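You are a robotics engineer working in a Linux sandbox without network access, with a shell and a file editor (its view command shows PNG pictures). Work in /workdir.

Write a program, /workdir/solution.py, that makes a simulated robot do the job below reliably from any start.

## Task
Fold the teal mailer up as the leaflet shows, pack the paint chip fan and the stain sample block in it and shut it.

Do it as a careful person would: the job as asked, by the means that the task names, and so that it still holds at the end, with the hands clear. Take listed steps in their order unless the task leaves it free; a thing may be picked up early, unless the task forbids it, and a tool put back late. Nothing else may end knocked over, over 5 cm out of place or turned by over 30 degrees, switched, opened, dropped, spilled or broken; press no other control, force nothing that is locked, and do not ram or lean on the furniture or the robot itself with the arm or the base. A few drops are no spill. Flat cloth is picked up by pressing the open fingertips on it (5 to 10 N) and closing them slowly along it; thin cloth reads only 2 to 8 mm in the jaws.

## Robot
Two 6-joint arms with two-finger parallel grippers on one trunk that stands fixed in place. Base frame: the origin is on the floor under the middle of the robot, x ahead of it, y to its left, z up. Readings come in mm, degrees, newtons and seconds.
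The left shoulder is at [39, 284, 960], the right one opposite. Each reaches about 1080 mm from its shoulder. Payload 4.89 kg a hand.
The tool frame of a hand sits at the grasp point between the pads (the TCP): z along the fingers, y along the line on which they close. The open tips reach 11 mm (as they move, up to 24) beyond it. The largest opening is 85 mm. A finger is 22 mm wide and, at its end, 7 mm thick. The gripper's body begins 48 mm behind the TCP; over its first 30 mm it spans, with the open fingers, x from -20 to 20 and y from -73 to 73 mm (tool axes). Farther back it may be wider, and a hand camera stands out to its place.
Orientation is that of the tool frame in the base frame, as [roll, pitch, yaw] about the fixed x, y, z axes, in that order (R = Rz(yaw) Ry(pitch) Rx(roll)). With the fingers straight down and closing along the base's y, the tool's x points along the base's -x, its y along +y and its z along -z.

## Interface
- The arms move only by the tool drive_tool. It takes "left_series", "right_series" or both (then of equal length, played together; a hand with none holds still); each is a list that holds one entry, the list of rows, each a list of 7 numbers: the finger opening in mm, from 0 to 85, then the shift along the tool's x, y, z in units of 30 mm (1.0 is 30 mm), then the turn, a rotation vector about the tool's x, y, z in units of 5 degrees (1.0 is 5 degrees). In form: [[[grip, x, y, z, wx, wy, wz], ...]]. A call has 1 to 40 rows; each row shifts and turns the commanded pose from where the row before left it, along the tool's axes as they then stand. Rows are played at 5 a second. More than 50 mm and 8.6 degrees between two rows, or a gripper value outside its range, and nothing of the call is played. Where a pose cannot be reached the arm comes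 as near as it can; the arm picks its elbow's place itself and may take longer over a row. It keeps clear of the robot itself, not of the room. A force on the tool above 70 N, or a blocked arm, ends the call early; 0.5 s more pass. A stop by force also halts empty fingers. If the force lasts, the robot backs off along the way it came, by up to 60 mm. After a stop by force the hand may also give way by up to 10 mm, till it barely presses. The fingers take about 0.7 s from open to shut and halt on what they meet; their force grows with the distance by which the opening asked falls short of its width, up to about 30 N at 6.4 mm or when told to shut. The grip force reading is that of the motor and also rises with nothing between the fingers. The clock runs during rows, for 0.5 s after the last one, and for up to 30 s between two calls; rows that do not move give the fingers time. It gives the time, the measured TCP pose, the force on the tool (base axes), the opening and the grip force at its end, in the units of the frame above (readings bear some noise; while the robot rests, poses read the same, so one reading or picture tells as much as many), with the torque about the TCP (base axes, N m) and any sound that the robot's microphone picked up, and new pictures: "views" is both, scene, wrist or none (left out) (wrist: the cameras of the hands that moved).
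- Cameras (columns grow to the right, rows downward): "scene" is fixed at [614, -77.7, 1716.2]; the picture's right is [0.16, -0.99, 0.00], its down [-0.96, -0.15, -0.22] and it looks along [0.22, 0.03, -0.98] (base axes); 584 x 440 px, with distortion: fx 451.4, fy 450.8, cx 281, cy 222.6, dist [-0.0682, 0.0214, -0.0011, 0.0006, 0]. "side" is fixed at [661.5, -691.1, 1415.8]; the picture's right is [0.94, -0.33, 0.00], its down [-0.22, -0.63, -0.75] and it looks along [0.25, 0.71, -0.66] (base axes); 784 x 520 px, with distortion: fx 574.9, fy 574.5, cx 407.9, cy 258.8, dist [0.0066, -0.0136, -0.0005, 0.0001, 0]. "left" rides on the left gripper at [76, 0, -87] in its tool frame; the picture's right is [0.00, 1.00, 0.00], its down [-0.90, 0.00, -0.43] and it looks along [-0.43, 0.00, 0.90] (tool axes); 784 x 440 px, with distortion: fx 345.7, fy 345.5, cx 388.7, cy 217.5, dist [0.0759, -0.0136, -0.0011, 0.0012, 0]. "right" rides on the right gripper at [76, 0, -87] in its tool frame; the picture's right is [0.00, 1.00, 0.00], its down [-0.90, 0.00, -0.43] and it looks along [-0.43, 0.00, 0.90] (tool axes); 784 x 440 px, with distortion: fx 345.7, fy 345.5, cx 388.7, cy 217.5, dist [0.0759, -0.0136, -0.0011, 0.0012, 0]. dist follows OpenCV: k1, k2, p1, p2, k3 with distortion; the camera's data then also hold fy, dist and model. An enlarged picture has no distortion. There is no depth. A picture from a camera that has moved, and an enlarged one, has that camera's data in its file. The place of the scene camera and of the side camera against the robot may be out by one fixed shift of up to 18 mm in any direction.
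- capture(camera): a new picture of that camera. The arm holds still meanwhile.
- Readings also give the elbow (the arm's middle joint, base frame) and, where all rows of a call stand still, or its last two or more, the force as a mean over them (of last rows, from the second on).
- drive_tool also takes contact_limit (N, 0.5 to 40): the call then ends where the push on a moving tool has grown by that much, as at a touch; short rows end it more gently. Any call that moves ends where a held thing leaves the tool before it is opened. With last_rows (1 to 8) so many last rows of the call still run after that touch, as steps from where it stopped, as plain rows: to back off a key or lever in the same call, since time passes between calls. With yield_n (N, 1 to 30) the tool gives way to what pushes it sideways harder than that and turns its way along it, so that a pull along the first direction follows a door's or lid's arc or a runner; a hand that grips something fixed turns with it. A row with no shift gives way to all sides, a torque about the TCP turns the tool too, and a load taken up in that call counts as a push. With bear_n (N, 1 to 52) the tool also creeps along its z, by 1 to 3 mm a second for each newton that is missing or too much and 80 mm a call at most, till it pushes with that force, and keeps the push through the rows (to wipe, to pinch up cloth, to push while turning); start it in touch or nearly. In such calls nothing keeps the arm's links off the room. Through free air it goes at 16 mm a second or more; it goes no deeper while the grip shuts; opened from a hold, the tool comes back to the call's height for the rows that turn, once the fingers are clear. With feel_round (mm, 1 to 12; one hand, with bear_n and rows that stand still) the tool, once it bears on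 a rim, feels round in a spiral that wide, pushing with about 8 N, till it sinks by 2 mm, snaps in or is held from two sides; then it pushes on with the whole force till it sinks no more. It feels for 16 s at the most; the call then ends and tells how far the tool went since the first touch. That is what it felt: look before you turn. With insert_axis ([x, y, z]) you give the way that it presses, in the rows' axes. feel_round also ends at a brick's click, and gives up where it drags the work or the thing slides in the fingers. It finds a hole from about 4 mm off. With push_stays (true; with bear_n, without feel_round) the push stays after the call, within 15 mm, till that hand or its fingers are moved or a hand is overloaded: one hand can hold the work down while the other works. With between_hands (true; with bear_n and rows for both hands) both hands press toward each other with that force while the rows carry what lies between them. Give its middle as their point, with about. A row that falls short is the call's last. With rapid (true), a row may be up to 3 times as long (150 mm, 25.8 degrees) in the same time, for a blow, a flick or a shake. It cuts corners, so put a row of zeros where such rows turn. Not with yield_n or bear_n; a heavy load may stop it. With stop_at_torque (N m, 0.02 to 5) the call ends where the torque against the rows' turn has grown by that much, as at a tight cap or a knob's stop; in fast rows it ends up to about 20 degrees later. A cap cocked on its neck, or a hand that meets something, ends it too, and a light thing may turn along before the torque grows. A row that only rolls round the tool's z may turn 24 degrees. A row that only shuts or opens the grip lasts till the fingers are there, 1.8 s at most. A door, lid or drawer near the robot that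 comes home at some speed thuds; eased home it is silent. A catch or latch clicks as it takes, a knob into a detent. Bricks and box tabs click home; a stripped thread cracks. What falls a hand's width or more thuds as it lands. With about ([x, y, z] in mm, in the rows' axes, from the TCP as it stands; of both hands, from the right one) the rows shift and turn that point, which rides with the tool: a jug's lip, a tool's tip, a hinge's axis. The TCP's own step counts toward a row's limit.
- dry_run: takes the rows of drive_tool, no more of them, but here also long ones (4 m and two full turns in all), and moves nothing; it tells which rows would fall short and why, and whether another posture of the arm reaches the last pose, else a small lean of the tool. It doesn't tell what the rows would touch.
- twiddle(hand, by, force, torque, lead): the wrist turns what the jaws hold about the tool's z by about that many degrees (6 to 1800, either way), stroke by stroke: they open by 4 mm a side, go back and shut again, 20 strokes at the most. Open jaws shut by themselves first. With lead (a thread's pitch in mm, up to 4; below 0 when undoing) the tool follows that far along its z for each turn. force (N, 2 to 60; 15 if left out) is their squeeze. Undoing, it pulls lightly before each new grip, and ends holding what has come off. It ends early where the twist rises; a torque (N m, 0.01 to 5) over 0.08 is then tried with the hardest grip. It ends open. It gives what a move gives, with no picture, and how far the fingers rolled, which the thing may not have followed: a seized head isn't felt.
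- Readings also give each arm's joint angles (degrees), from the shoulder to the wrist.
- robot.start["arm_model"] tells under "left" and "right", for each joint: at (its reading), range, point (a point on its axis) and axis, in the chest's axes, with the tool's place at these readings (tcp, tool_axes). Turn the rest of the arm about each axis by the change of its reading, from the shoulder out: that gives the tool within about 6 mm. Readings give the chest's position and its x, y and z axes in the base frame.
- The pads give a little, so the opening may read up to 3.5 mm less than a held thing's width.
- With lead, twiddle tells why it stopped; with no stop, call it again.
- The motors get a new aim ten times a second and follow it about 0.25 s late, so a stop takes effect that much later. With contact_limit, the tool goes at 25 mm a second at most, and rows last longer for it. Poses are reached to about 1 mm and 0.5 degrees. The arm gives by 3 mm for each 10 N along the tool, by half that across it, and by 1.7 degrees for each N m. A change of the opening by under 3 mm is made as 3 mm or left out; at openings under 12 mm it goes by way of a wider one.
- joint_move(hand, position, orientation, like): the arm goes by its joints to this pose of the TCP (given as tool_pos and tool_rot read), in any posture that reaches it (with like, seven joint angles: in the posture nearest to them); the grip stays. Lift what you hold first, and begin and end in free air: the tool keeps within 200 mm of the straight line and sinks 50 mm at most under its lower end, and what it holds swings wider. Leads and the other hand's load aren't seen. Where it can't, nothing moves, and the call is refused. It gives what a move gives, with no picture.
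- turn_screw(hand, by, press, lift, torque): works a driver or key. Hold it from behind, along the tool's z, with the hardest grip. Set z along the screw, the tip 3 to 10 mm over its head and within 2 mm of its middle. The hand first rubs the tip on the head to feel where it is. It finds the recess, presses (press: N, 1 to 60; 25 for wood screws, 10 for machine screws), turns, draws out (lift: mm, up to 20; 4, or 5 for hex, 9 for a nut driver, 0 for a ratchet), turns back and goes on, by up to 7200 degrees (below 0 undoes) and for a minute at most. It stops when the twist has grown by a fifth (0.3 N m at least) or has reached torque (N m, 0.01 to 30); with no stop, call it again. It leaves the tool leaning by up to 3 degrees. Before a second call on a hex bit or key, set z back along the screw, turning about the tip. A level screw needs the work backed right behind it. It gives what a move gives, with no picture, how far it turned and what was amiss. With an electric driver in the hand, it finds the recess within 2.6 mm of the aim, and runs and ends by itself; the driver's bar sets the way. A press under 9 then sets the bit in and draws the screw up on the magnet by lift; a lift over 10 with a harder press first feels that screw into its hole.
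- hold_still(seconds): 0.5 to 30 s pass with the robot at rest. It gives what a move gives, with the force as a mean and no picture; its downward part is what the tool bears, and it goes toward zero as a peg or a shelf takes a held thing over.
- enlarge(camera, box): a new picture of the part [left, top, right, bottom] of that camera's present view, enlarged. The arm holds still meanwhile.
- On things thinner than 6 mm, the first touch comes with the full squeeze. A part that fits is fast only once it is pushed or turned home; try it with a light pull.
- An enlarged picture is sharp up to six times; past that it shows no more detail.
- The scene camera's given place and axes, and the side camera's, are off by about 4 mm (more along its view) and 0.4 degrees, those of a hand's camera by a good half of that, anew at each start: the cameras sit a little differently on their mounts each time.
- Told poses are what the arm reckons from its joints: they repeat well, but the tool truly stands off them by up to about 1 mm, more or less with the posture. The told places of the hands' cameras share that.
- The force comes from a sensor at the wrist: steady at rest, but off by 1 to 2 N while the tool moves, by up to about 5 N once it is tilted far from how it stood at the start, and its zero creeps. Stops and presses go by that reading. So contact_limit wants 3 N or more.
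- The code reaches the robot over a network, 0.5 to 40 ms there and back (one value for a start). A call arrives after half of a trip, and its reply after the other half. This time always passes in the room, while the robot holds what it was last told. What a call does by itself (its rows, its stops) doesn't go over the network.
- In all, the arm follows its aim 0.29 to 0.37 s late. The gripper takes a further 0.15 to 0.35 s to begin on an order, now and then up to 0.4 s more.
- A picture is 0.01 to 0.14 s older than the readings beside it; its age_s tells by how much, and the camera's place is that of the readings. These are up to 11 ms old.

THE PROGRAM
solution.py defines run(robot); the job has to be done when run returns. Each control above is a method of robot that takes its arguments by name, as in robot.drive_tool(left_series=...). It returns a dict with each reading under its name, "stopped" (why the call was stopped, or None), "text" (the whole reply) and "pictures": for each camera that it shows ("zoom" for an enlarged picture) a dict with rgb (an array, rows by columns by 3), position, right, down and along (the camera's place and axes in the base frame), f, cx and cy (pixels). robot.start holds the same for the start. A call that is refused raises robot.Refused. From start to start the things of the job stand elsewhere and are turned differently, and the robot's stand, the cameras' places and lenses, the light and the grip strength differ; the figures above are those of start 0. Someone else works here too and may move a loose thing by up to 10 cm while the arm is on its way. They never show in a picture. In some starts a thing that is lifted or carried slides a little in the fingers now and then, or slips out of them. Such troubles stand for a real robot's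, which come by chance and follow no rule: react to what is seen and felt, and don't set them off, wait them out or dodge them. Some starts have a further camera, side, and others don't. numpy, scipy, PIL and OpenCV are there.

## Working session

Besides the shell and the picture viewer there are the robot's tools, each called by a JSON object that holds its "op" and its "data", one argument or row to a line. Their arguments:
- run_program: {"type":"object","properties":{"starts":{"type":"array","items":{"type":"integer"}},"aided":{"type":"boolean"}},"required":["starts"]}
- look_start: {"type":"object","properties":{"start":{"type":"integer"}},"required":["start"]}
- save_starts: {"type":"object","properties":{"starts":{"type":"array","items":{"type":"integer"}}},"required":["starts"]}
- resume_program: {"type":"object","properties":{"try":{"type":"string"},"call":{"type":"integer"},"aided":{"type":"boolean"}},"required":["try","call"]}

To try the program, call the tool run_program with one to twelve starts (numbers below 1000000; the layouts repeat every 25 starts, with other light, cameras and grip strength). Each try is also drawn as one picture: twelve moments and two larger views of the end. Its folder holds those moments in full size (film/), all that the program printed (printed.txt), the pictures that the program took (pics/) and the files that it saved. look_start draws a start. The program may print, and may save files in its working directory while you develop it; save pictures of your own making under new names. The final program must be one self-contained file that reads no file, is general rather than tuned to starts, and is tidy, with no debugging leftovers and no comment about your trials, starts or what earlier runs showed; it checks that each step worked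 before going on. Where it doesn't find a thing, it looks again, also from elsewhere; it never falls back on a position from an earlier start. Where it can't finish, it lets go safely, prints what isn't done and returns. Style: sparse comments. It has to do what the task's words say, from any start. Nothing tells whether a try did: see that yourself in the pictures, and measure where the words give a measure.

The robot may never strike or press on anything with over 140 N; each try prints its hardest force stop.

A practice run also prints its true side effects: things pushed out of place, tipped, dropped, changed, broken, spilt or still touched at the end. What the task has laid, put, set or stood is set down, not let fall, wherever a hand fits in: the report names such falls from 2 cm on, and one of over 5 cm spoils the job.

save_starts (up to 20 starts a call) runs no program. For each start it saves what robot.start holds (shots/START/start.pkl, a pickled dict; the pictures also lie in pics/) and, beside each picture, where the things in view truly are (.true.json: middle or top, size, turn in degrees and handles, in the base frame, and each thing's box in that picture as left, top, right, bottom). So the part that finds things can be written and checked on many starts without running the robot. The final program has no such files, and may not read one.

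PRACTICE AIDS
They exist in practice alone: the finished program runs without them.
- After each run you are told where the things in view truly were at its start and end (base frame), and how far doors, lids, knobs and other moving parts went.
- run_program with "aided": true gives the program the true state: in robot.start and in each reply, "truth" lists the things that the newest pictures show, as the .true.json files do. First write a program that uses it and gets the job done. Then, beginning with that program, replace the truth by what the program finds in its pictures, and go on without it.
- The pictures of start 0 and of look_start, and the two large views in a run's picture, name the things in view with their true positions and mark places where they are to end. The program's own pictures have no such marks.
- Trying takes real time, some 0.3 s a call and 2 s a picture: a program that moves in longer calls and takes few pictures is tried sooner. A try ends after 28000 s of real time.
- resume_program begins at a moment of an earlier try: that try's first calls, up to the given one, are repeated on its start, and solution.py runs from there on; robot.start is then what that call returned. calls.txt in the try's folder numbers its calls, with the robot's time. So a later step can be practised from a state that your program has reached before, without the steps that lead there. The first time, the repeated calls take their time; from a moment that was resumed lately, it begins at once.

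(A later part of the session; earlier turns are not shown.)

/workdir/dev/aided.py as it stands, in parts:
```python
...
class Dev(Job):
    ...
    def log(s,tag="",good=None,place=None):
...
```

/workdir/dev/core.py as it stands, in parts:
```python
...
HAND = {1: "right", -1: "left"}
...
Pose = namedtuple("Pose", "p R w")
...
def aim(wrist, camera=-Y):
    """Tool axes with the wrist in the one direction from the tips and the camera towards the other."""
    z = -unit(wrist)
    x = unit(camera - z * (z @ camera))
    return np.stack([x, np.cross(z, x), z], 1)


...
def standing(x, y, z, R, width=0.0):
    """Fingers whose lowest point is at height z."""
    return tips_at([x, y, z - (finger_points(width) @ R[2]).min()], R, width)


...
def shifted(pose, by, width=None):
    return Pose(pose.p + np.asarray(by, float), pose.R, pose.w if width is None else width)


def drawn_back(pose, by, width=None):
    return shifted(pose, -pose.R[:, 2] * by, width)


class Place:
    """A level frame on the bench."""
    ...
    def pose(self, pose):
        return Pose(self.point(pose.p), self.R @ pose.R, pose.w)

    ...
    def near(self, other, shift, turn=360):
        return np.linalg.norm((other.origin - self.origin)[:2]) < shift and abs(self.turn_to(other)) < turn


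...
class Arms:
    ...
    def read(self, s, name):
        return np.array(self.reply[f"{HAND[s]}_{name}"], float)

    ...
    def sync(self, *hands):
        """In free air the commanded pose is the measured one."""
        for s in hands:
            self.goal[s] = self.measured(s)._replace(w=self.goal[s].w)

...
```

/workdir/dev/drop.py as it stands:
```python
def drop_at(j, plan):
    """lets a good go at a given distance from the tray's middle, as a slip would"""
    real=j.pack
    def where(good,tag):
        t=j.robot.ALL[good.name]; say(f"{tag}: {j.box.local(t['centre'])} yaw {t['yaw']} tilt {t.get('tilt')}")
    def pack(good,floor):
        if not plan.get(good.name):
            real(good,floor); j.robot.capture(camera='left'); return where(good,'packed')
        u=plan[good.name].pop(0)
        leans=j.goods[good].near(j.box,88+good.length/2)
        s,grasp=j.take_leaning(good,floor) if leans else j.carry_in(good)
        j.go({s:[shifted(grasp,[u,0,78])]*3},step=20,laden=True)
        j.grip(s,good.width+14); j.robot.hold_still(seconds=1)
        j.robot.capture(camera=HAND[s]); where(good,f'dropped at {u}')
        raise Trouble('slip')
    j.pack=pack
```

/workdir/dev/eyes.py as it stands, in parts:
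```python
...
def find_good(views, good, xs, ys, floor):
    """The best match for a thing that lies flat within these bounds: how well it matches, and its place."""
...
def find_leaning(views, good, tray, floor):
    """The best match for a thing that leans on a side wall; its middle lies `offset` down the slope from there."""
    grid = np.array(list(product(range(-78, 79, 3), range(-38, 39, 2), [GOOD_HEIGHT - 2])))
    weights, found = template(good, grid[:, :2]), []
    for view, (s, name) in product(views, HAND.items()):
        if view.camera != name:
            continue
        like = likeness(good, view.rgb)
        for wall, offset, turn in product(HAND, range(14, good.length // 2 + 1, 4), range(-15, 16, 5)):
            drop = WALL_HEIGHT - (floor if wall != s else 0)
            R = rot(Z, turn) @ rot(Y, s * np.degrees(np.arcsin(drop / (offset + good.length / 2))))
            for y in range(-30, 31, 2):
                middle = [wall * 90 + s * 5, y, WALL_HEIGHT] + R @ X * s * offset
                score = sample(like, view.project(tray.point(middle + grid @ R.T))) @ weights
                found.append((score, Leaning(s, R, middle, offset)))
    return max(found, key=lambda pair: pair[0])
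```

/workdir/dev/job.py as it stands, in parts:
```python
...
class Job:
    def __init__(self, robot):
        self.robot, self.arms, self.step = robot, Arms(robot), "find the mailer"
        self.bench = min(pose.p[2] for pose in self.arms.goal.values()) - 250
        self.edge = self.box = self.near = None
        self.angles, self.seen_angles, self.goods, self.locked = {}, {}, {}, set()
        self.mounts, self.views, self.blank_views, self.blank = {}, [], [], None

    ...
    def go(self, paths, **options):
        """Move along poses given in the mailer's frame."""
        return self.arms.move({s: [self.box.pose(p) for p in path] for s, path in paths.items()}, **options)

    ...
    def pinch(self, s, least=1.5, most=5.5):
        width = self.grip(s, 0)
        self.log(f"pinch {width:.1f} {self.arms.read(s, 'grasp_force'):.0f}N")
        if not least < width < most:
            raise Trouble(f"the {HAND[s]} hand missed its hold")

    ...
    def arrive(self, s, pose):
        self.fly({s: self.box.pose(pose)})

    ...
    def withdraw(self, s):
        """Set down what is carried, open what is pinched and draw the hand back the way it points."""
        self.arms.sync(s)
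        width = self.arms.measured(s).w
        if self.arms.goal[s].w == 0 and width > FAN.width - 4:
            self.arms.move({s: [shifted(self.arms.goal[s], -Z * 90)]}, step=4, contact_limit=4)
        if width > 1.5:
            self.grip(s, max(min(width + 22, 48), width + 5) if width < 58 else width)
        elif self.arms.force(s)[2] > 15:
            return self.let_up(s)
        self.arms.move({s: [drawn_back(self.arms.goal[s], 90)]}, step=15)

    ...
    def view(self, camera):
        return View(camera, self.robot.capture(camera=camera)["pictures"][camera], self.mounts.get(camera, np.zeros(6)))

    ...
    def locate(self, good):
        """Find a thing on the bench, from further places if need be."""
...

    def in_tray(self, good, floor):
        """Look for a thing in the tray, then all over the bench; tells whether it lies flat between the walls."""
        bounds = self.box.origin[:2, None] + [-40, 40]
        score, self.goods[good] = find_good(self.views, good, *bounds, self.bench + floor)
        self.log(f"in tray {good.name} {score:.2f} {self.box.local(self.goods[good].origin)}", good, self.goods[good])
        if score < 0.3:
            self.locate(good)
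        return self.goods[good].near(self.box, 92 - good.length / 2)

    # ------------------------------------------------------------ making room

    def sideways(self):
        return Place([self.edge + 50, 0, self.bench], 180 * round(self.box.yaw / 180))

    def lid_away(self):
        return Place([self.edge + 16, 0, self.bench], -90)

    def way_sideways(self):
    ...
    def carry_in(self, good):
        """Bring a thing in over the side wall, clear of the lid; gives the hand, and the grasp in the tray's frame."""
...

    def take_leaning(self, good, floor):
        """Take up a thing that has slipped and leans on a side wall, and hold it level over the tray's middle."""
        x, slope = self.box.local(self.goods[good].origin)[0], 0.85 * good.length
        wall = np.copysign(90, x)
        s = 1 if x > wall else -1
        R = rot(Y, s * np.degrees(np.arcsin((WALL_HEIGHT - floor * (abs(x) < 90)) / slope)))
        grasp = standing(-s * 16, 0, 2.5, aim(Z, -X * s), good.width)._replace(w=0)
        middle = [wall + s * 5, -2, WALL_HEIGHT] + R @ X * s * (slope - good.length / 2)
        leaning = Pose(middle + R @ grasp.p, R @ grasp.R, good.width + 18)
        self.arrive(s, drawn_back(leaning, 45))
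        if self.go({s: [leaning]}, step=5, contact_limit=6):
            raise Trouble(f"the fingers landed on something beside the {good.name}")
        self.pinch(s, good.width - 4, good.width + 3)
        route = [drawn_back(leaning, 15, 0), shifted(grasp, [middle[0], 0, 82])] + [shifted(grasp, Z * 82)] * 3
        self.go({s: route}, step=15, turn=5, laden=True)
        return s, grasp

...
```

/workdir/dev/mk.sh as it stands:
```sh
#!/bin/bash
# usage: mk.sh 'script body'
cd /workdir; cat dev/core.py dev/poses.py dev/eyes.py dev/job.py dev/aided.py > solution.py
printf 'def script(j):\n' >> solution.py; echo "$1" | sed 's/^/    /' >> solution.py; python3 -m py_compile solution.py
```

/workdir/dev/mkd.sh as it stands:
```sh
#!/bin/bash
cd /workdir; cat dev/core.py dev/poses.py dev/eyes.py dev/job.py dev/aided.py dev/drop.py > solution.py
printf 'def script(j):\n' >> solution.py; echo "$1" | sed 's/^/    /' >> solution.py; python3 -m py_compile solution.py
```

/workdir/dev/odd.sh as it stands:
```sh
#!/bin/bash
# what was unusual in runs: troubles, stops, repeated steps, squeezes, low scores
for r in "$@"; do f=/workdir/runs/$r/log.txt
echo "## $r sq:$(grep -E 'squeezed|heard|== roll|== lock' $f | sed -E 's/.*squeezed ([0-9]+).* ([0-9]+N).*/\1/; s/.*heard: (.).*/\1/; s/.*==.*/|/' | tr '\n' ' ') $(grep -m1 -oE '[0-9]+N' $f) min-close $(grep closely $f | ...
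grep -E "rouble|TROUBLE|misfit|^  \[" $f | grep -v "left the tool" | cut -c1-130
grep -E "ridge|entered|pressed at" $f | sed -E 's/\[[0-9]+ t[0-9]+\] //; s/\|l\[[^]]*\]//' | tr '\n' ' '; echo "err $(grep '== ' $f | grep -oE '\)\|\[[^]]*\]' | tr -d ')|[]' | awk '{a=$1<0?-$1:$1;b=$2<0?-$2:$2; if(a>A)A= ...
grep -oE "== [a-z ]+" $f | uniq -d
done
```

```bash
cd /workdir; python3 - <<'E'
p='dev/eyes.py'; s=open(p).read()
s=s.replace('''    for view, (s, name) in product(views, HAND.items()):
        if view.camera != name:
            continue
''','''    for s, view in zip(HAND, views):
''')
open(p,'w').write(s)
p='dev/job.py'; s=open(p).read()
old=s[s.index('    def in_tray(self, good, floor):'):s.index('    # ------------------------------------------------------------ making room')]
s=s.replace(old,'''    def in_tray(self, good, floor):
        """Tells whether a thing lies flat in the tray; if not, finds it on a side wall or on the bench."""
        flat = find_good(self.views, good, *(self.box.origin[:2, None] + [-32, 32]), self.bench + floor)[0]
        aslant, leaning = find_leaning(self.views, good, self.box, floor)
        self.log(f"in tray {good.name} {flat:.2f} lean {aslant:.2f} {leaning.middle}")
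        self.leaning = leaning if aslant > max(flat, 0.43) else None
        return not self.leaning and (flat > 0.3 or self.locate(good).near(self.box, 45))

''')
old=s[s.index('    def take_leaning(self, good, floor):'):s.index('        self.arms.sync(s)\n        lowest')]
s=s.replace(old,'''    def take_leaning(self, good):
        """Take a thing that leans on a side wall just below that wall's top, and hold it level over the tray."""
        s, R, middle, offset = self.leaning
        grasp = standing(-s * (offset - 14), 0, 3.5, aim(Z, -X * s), good.width)._replace(w=0)
        inward = -np.clip(middle[1] / 3, -3, 3) * Y
        hold = Pose(middle + inward + R @ grasp.p, R @ grasp.R, good.width + 15)
        self.arrive(s, drawn_back(hold, 40))
        self.go({s: [hold]}, step=5, contact_limit=8)
        self.pinch(s, good.width - 4, good.width + 3)
        route = [drawn_back(hold, 15, 0), shifted(grasp, [middle[0], 0, 82])] + [shifted(grasp, Z * 82)] * 3
        self.go({s: route}, step=15, turn=5, laden=True)
        return s, grasp

    def pack(self, good, floor):
        """Set a thing down in the tray, on what lies at that height."""
        s, grasp = self.take_leaning(good) if self.leaning else self.carry_in(good)
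''')
s=s.replace("self.edge = self.box = self.near = None","self.edge = self.box = self.near = self.leaning = None")
open(p,'w').write(s)
p='dev/drop.py'; s=open(p).read()
s=s.replace('''        leans=j.goods[good].near(j.box,88+good.length/2)
        s,grasp=j.take_leaning(good,floor) if leans else j.carry_in(good)
        j.go({s:[shifted(grasp,[u,0,78])]*3},step=20,laden=True)
''','''        s,grasp=j.take_leaning(good) if j.leaning else j.carry_in(good)
        j.go({s:[Place([u[0],u[1],78],u[2]).pose(grasp)]*3},step=20,laden=True)
''').replace("good.width+14)","good.width+10)")
open(p,'w').write(s)
E
dev/mk.sh "j.limit=4; j.do()"
```

```text
(no output)
```

{"op": "run_program", "data": {
  "starts": [360,440],
  "aided": true
}}

```text
start 360: the program ran to its end; ended at 743 s after 272 calls; force stops 0; side effects: none; picture: runs/069_start360/film.png
truly, at the start (base frame, mm): teal mailer middle [774.0, 62.0, 723.0], turned -134.0 degrees; paint chip fan middle [819.0, 309.0, 731.0], turned -158.0 degrees; teal mailer inside top [777.0, 60.0, 725.0], turned -134.0 degrees; stain sample block middle [723.0, -354.0, 731.0], turned -129.0 degrees; teal mailer right inner wall middle [639.0, -77.0, 723.0], turned to -0.0 degrees (shut 90.0, open 0.0); teal mailer front wall middle [715.0, 120.0, 723.0], turned to 0.0 degrees (shut 90.0, open 0.0); teal mailer right wall top middle [663.0, -52.0, 723.0], turned to -0.0 degrees (shut 90.0, open 0.0); teal mailer right front ear middle [637.0, 38.0, 723.0], turned to -0.0 degrees (shut 90.0, open 0.0); teal mailer left front ear middle [794.0, 200.0, 723.0], turned to -0.0 degrees (shut 90.0, open 0.0); teal mailer right outer wall middle [687.0, -27.0, 723.0], turned to -0.0 degrees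 (shut 90.0, open 0.0); teal mailer right back ear middle [754.0, -75.0, 723.0], turned to 0.0 degrees (shut 90.0, open 0.0); teal mailer right lid wing middle [819.0, -128.0, 723.0], turned to 0.0 degrees (shut 90.0, open 0.0); teal mailer left outer wall middle [861.0, 152.0, 723.0], turned to -0.0 degrees (shut 90.0, open 0.0); teal mailer left wall top middle [886.0, 177.0, 723.0], turned to -0.0 degrees (shut 90.0, open 0.0); teal mailer left inner wall middle [909.0, 201.0, 723.0], turned to -0.0 degrees (shut 90.0, open 0.0); teal mailer back wall middle [834.0, 4.0, 723.0], turned to -0.0 degrees (shut 90.0, open 0.0)
truly, at the end (base frame, mm): teal mailer middle [698.0, 0.0, 723.0], turned -92.0 degrees; paint chip fan middle [695.0, 0.0, 734.0], turned -94.0 degrees; teal mailer inside top [702.0, 0.0, 725.0], turned -92.0 degrees; stain sample block middle [694.0, 3.0, 751.0], turned -92.0 degrees; teal mailer left wall top middle [702.0, 90.0, 786.0], turned to 93.5 degrees (shut 90.0, open 0.0); teal mailer right wall top middle [695.0, -90.0, 786.0], turned to 93.1 degrees (shut 90.0, open 0.0); teal mailer left front ear middle [673.0, 91.0, 754.0], turned to 89.4 degrees (shut 90.0, open 0.0); teal mailer right front ear middle [666.0, -89.0, 754.0], turned to 89.4 degrees (shut 90.0, open 0.0); teal mailer left outer wall middle [702.0, 93.0, 755.0], turned to 89.6 degrees (shut 90.0, open 0.0); teal mailer left lid wing middle [703.0, 82.0, 761.0], turned to 89.0 degrees (shut 90.0, open 0.0); teal mailer left inner wall middle [702.0, 86.0, 755.0], turned to 85.9 degrees (shut 90.0, open 0.0); teal mailer right outer wall middle [695.0, -94.0, 755.0], turned to 89.6 degrees (shut 90.0, open 0.0); teal mailer right lid wing middle [697.0, -83.0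, 761.0], turned to 89.0 degrees (shut 90.0, open 0.0); teal mailer right inner wall middle [695.0, -87.0, 755.0], turned to 86.2 degrees (shut 90.0, open 0.0); teal mailer left back ear middle [730.0, 89.0, 753.0], turned to 89.5 degrees (shut 90.0, open 0.0); teal mailer right back ear middle [723.0, -91.0, 753.0], turned to 89.5 degrees (shut 90.0, open 0.0)
truly, parts that move: teal mailer right inner wall turns from 90 (shut) to 0 (open) degrees: -0 at the start, -1 to 106.8 on the way, 86.2 at the end; teal mailer front wall turns from 90 (shut) to 0 (open) degrees: 0 at the start, 0 to 128.8 on the way, 89.3 at the end; teal mailer right wall top turns from 90 (shut) to 0 (open) degrees: -0 at the start, -0.9 to 98.7 on the way, 93.1 at the end; teal mailer right front ear turns from 90 (shut) to 0 (open) degrees: -0 at the start, -0 to 126.9 on the way, 89.4 at the end; teal mailer left front ear turns from 90 (shut) to 0 (open) degrees: -0 at the start, -0 to 169.6 on the way, 89.4 at the end; teal mailer right outer wall turns from 90 (shut) to 0 (open) degrees: -0 at the start, -0.6 to 90.4 on the way, 89.6 at the end; teal mailer right back ear turns from 90 (shut) to 0 (open) degrees: 0 at the start, -11.4 to 127.3 on the way, 89.5 at the end; teal mailer right lid wing turns from 90 (shut) to 0 (open) degrees: 0 at the start, 0 to 172 on the way, 89 at the end
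DONE

start 440: the program ran to its end; ended at 722 s after 257 calls; force stops 0; side effects: none; picture: runs/069_start440/film.png
truly, at the start (base frame, mm): teal mailer middle [798.0, 17.0, 723.0], turned 22.0 degrees; paint chip fan middle [690.0, 387.0, 731.0], turned 155.0 degrees; teal mailer inside top [797.0, 20.0, 725.0], turned 22.0 degrees; stain sample block middle [839.0, -242.0, 731.0], turned 131.0 degrees; teal mailer tuck flap middle [707.0, 241.0, 723.0], turned to -0.0 degrees (shut 90.0, open 0.0); teal mailer left inner wall middle [618.0, -56.0, 723.0], turned to -0.0 degrees (shut 90.0, open 0.0); teal mailer left lid wing middle [639.0, 129.0, 723.0], turned to 0.0 degrees (shut 90.0, open 0.0); teal mailer left front ear middle [724.0, -101.0, 723.0], turned to -0.0 degrees (shut 90.0, open 0.0); teal mailer left wall top middle [650.0, -43.0, 723.0], turned to -0.0 degrees (shut 90.0, open 0.0); teal mailer lid middle [736.0, 169.0, 723.0], turned to -0.0 degrees (shut 90.0, open 0.0); teal mailer left outer wall middle [682.0, -30.0, 723.0], turned to -0.0 degrees (shut 90.0, open 0.0); teal mailer right lid wing middle [834.0, 208.0, 723.0], turned to 0.0 degrees (shut 90.0, open 0.0); teal mailer left back ear middle [663.0, 50.0, 723.0], turned to 0.0 degrees (shut 90.0, open 0.0); teal mailer back wall middle [767.0, 94.0, 723.0], turned to -0.0 degrees (shut 90.0, open 0.0); teal mailer front wall middle [829.0, -60.0, 723.0], turned to 0.0 degrees (shut 90.0, open 0.0); teal mailer right back ear middle [872.0, 135.0, 723.0], turned to 0.0 degrees (shut 90.0, open 0.0)
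truly, at the end (base frame, mm): teal mailer middle [662.0, -2.0, 723.0], turned -92.0 degrees; paint chip fan middle [659.0, 0.0, 734.0], turned 88.0 degrees; teal mailer inside top [666.0, -2.0, 725.0], turned -92.0 degrees; stain sample block middle [658.0, -2.0, 751.0], turned 88.0 degrees; teal mailer left wall top middle [666.0, 89.0, 786.0], turned to 93.2 degrees (shut 90.0, open 0.0); teal mailer right wall top middle [659.0, -92.0, 786.0], turned to 93.3 degrees (shut 90.0, open 0.0); teal mailer left front ear middle [637.0, 90.0, 754.0], turned to 89.4 degrees (shut 90.0, open 0.0); teal mailer right front ear middle [629.0, -90.0, 754.0], turned to 89.4 degrees (shut 90.0, open 0.0); teal mailer left outer wall middle [666.0, 92.0, 755.0], turned to 89.6 degrees (shut 90.0, open 0.0); teal mailer left lid wing middle [667.0, 81.0, 761.0], turned to 89.0 degrees (shut 90.0, open 0.0); teal mailer left inner wall middle [666.0, 85.0, 755.0], turned to 86.2 degrees (shut 90.0, open 0.0); teal mailer right outer wall middle [658.0, -95.0, 755.0], turned to 89.6 degrees (shut 90.0, open 0.0); teal mailer right lid wing middle [660.0, -84.0, 761.0], turned to 89.0 degrees (shut 90.0, open 0.0); teal mailer right inner wall middle [659.0, -88.0, 755.0], turned to 86.1 degrees (shut 90.0, open 0.0); teal mailer left back ear middle [694.0, 87.0, 753.0], turned to 89.5 degrees (shut 90.0, open 0.0); teal mailer right back ear middle [687.0, -93.0, 753.0], turned to 89.5 degrees (shut 90.0, open 0.0)
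truly, parts that move: teal mailer tuck flap turns from 90 (shut) to 0 (open) degrees: -0 at the start, -0.6 to 112.6 on the way, 88.1 at the end; teal mailer left inner wall turns from 90 (shut) to 0 (open) degrees: -0 at the start, -1.3 to 110 on the way, 86.2 at the end; teal mailer left lid wing turns from 90 (shut) to 0 (open) degrees: 0 at the start, -0.1 to 172 on the way, 89 at the end; teal mailer left front ear turns from 90 (shut) to 0 (open) degrees: -0 at the start, -0 to 170.5 on the way, 89.4 at the end; teal mailer left wall top turns from 90 (shut) to 0 (open) degrees: -0 at the start, -1.2 to 99.4 on the way, 93.2 at the end; teal mailer lid turns from 90 (shut) to 0 (open) degrees: -0 at the start, -46 to 91.5 on the way, 91.5 at the end; teal mailer left outer wall turns from 90 (shut) to 0 (open) degrees: -0 at the start, -0.8 to 90.4 on the way, 89.6 at the end; teal mailer right lid wing turns from 90 (shut) to 0 (open) degrees: 0 at the start, 0 to 171.6 on the way, 89 at the end
DONE
```

```bash
cd /workdir; R=$(ls runs | grep _start360 | tail -1); sed -n '/slide the tray/,/== pack the stain/p' runs/$R/log.txt | cut -c1-130; dev/odd.sh $(ls runs | grep _start440 | tail -1)
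```

```text
[161 t423] == slide the tray onto the bench (off [-1  0] -0; )|[1 0] 0 
[163 t428] closely paint chip fan 0.62 err [-0.  0.] 0
[165 t430] closely paint chip fan 0.65 err [-0.  0.] 0
[168 t435] pinch 41.9 45N|[1 0] 0 
  (169) paint chip fan went 339 to z77
  (170) paint chip fan went 45 to z32
  (171) paint chip fan went 15 to z17
[171 t446] placed|[1 0] 0 
  (172) paint chip fan went 14 to z3
[176 t454] == pack the paint chip fan (off [-1  2] 0; )|[0 0] 0 
[176 t454] in tray paint chip fan 0.60 lean 0.23 [-31.7  -9.3  34.3]|[0 0] 0 
[178 t462] closely stain sample block 0.75 err [ 3. -2.] 0
[180 t464] closely stain sample block 0.68 err [ 3. -1.] 0
[183 t470] pinch 50.0 45N|[0 0] 0 
  [184] stopped in row 5 (right hand): the held thing left the tool; the comma
[184 t472] trouble stopped in row 5 (right hand): the held thing left the tool; the commanded pose is now the measured one|[0 0] 0
[190 t485] == pack the stain sample block (off [0 0] 0; )|[0 0] 0 
## 069_start440 sq:17 c | 17 c 17 |  31N min-close  0.57 tray  0.60  0.23  0.67  0.36 
ridge|r[ 0 -4  3]|[1 2] 0 L=54 T=111 entered|[1 2] 0 L=65 T=106 pressed at -14.0|[1 2] 0  err 2 2 
```

```bash
cd /workdir && ls dev && wc -l dev/*.py && cat dev/final.sh dev/mk.sh dev/mkd.sh
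```

```text
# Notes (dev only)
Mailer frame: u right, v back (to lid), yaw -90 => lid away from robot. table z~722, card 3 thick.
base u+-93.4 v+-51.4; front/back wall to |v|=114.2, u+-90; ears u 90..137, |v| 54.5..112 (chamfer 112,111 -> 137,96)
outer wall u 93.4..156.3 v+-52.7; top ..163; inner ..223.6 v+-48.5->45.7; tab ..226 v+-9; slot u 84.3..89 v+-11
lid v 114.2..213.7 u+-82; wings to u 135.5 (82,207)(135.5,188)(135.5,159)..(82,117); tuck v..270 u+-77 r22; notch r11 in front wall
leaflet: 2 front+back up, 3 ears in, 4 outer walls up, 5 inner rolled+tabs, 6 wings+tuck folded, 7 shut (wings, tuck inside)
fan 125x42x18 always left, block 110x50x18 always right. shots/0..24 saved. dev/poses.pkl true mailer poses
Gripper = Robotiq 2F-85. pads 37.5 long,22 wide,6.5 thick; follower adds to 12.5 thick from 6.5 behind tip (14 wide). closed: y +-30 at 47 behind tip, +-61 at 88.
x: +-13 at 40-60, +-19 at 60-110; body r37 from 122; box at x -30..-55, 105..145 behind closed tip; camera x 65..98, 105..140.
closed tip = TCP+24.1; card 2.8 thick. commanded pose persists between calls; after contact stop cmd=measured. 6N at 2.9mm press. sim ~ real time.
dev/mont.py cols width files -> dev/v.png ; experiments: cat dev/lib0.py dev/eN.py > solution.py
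Plain press >~10N relaxes by itself to 2N after the call (cmd pose changes!) -> use bear_n+push_stays. mu finger~1, table~0.4
true yaws: 0 -125.8; 1 -119.5; 2 -72.1; 3 -147.5; 4 -68.4; 5 113.9; 6 114.2; 7 152; 8 -59.6; 9 -73.1; 10 -134.2; 11 -89.2; 12 -55.2; 13 -101.3; 14 -65; 15 22.1; 16 -120.6; 17 -53.7; 18 -29.7; 19 -76.2; 20 -53.2; 21 131.2; 22 -51.6; 23 -9.2; 24 -106.1
aided.py
c1.py
c10.py
c11.py
c12.py
c2.py
c3.py
c4.py
c5.py
c6.py
c7.py
c8.py
c9.py
check.py
colours.py
core.py
crops.py
drop.py
dry.py
e1.py
e2.py
e3.py
e4.py
e5.py
edge.py
ends.py
endsheet.py
eyes.py
fake.py
final.sh
final_391e.py
final_last.py
geo.py
job.py
job_c5.py
job_c7.py
job_c8.py
job_old.py
lg.sh
lib0.py
mk.sh
mkd.sh
mont.py
odd.sh
poses.pkl
poses.py
poses_c5.py
poses_c7.py
poses_c8.py
rect.npy
roll.sh
sheet0.png
sheet1.png
sheet2.png
showlooks.py
summ.py
t1.py
t10.py
t11.py
t2.py
t3.py
t4.py
t5.py
t6.py
t7.py
t8.py
t9.py
tail.py
v.png
vt.py
    73 dev/aided.py
    23 dev/c1.py
     6 dev/c10.py
     5 dev/c11.py
    11 dev/c12.py
    11 dev/c2.py
    12 dev/c3.py
    14 dev/c4.py
    12 dev/c5.py
    24 dev/c6.py
    18 dev/c7.py
    13 dev/c8.py
    10 dev/c9.py
   103 dev/check.py
    22 dev/colours.py
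   292 dev/core.py
     8 dev/crops.py
    15 dev/drop.py
    16 dev/dry.py
    23 dev/e1.py
    24 dev/e2.py
    27 dev/e3.py
    40 dev/e4.py
    29 dev/e5.py
    19 dev/edge.py
    16 dev/ends.py
     7 dev/endsheet.py
   262 dev/eyes.py
    60 dev/fake.py
  1225 dev/final_391e.py
  1225 dev/final_last.py
    43 dev/geo.py
   570 dev/job.py
   513 dev/job_c5.py
   535 dev/job_c7.py
   545 dev/job_c8.py
   306 dev/job_old.py
    68 dev/lib0.py
    11 dev/mont.py
   142 dev/poses.py
   140 dev/poses_c5.py
   141 dev/poses_c7.py
   141 dev/poses_c8.py
     9 dev/showlooks.py
    10 dev/summ.py
     9 dev/t1.py
    11 dev/t10.py
    25 dev/t11.py
    17 dev/t2.py
    15 dev/t3.py
    10 dev/t4.py
     5 dev/t5.py
     6 dev/t6.py
    15 dev/t7.py
    12 dev/t8.py
     9 dev/t9.py
     4 dev/tail.py
    18 dev/vt.py
  6975 total
#!/bin/bash
# builds the self-contained solution.py without the logging lines
cd /workdir; cat dev/core.py dev/poses.py dev/eyes.py dev/job.py | grep -v 'self\.log(' > solution.py; python3 -m py_compile solution.py; cp solution.py dev/final_last.py
#!/bin/bash
# usage: mk.sh 'script body'
cd /workdir; cat dev/core.py dev/poses.py dev/eyes.py dev/job.py dev/aided.py > solution.py
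printf 'def script(j):\n' >> solution.py; echo "$1" | sed 's/^/    /' >> solution.py; python3 -m py_compile solution.py
#!/bin/bash
cd /workdir; cat dev/core.py dev/poses.py dev/eyes.py dev/job.py dev/aided.py dev/drop.py > solution.py
printf 'def script(j):\n' >> solution.py; echo "$1" | sed 's/^/    /' >> solution.py; python3 -m py_compile solution.py
```

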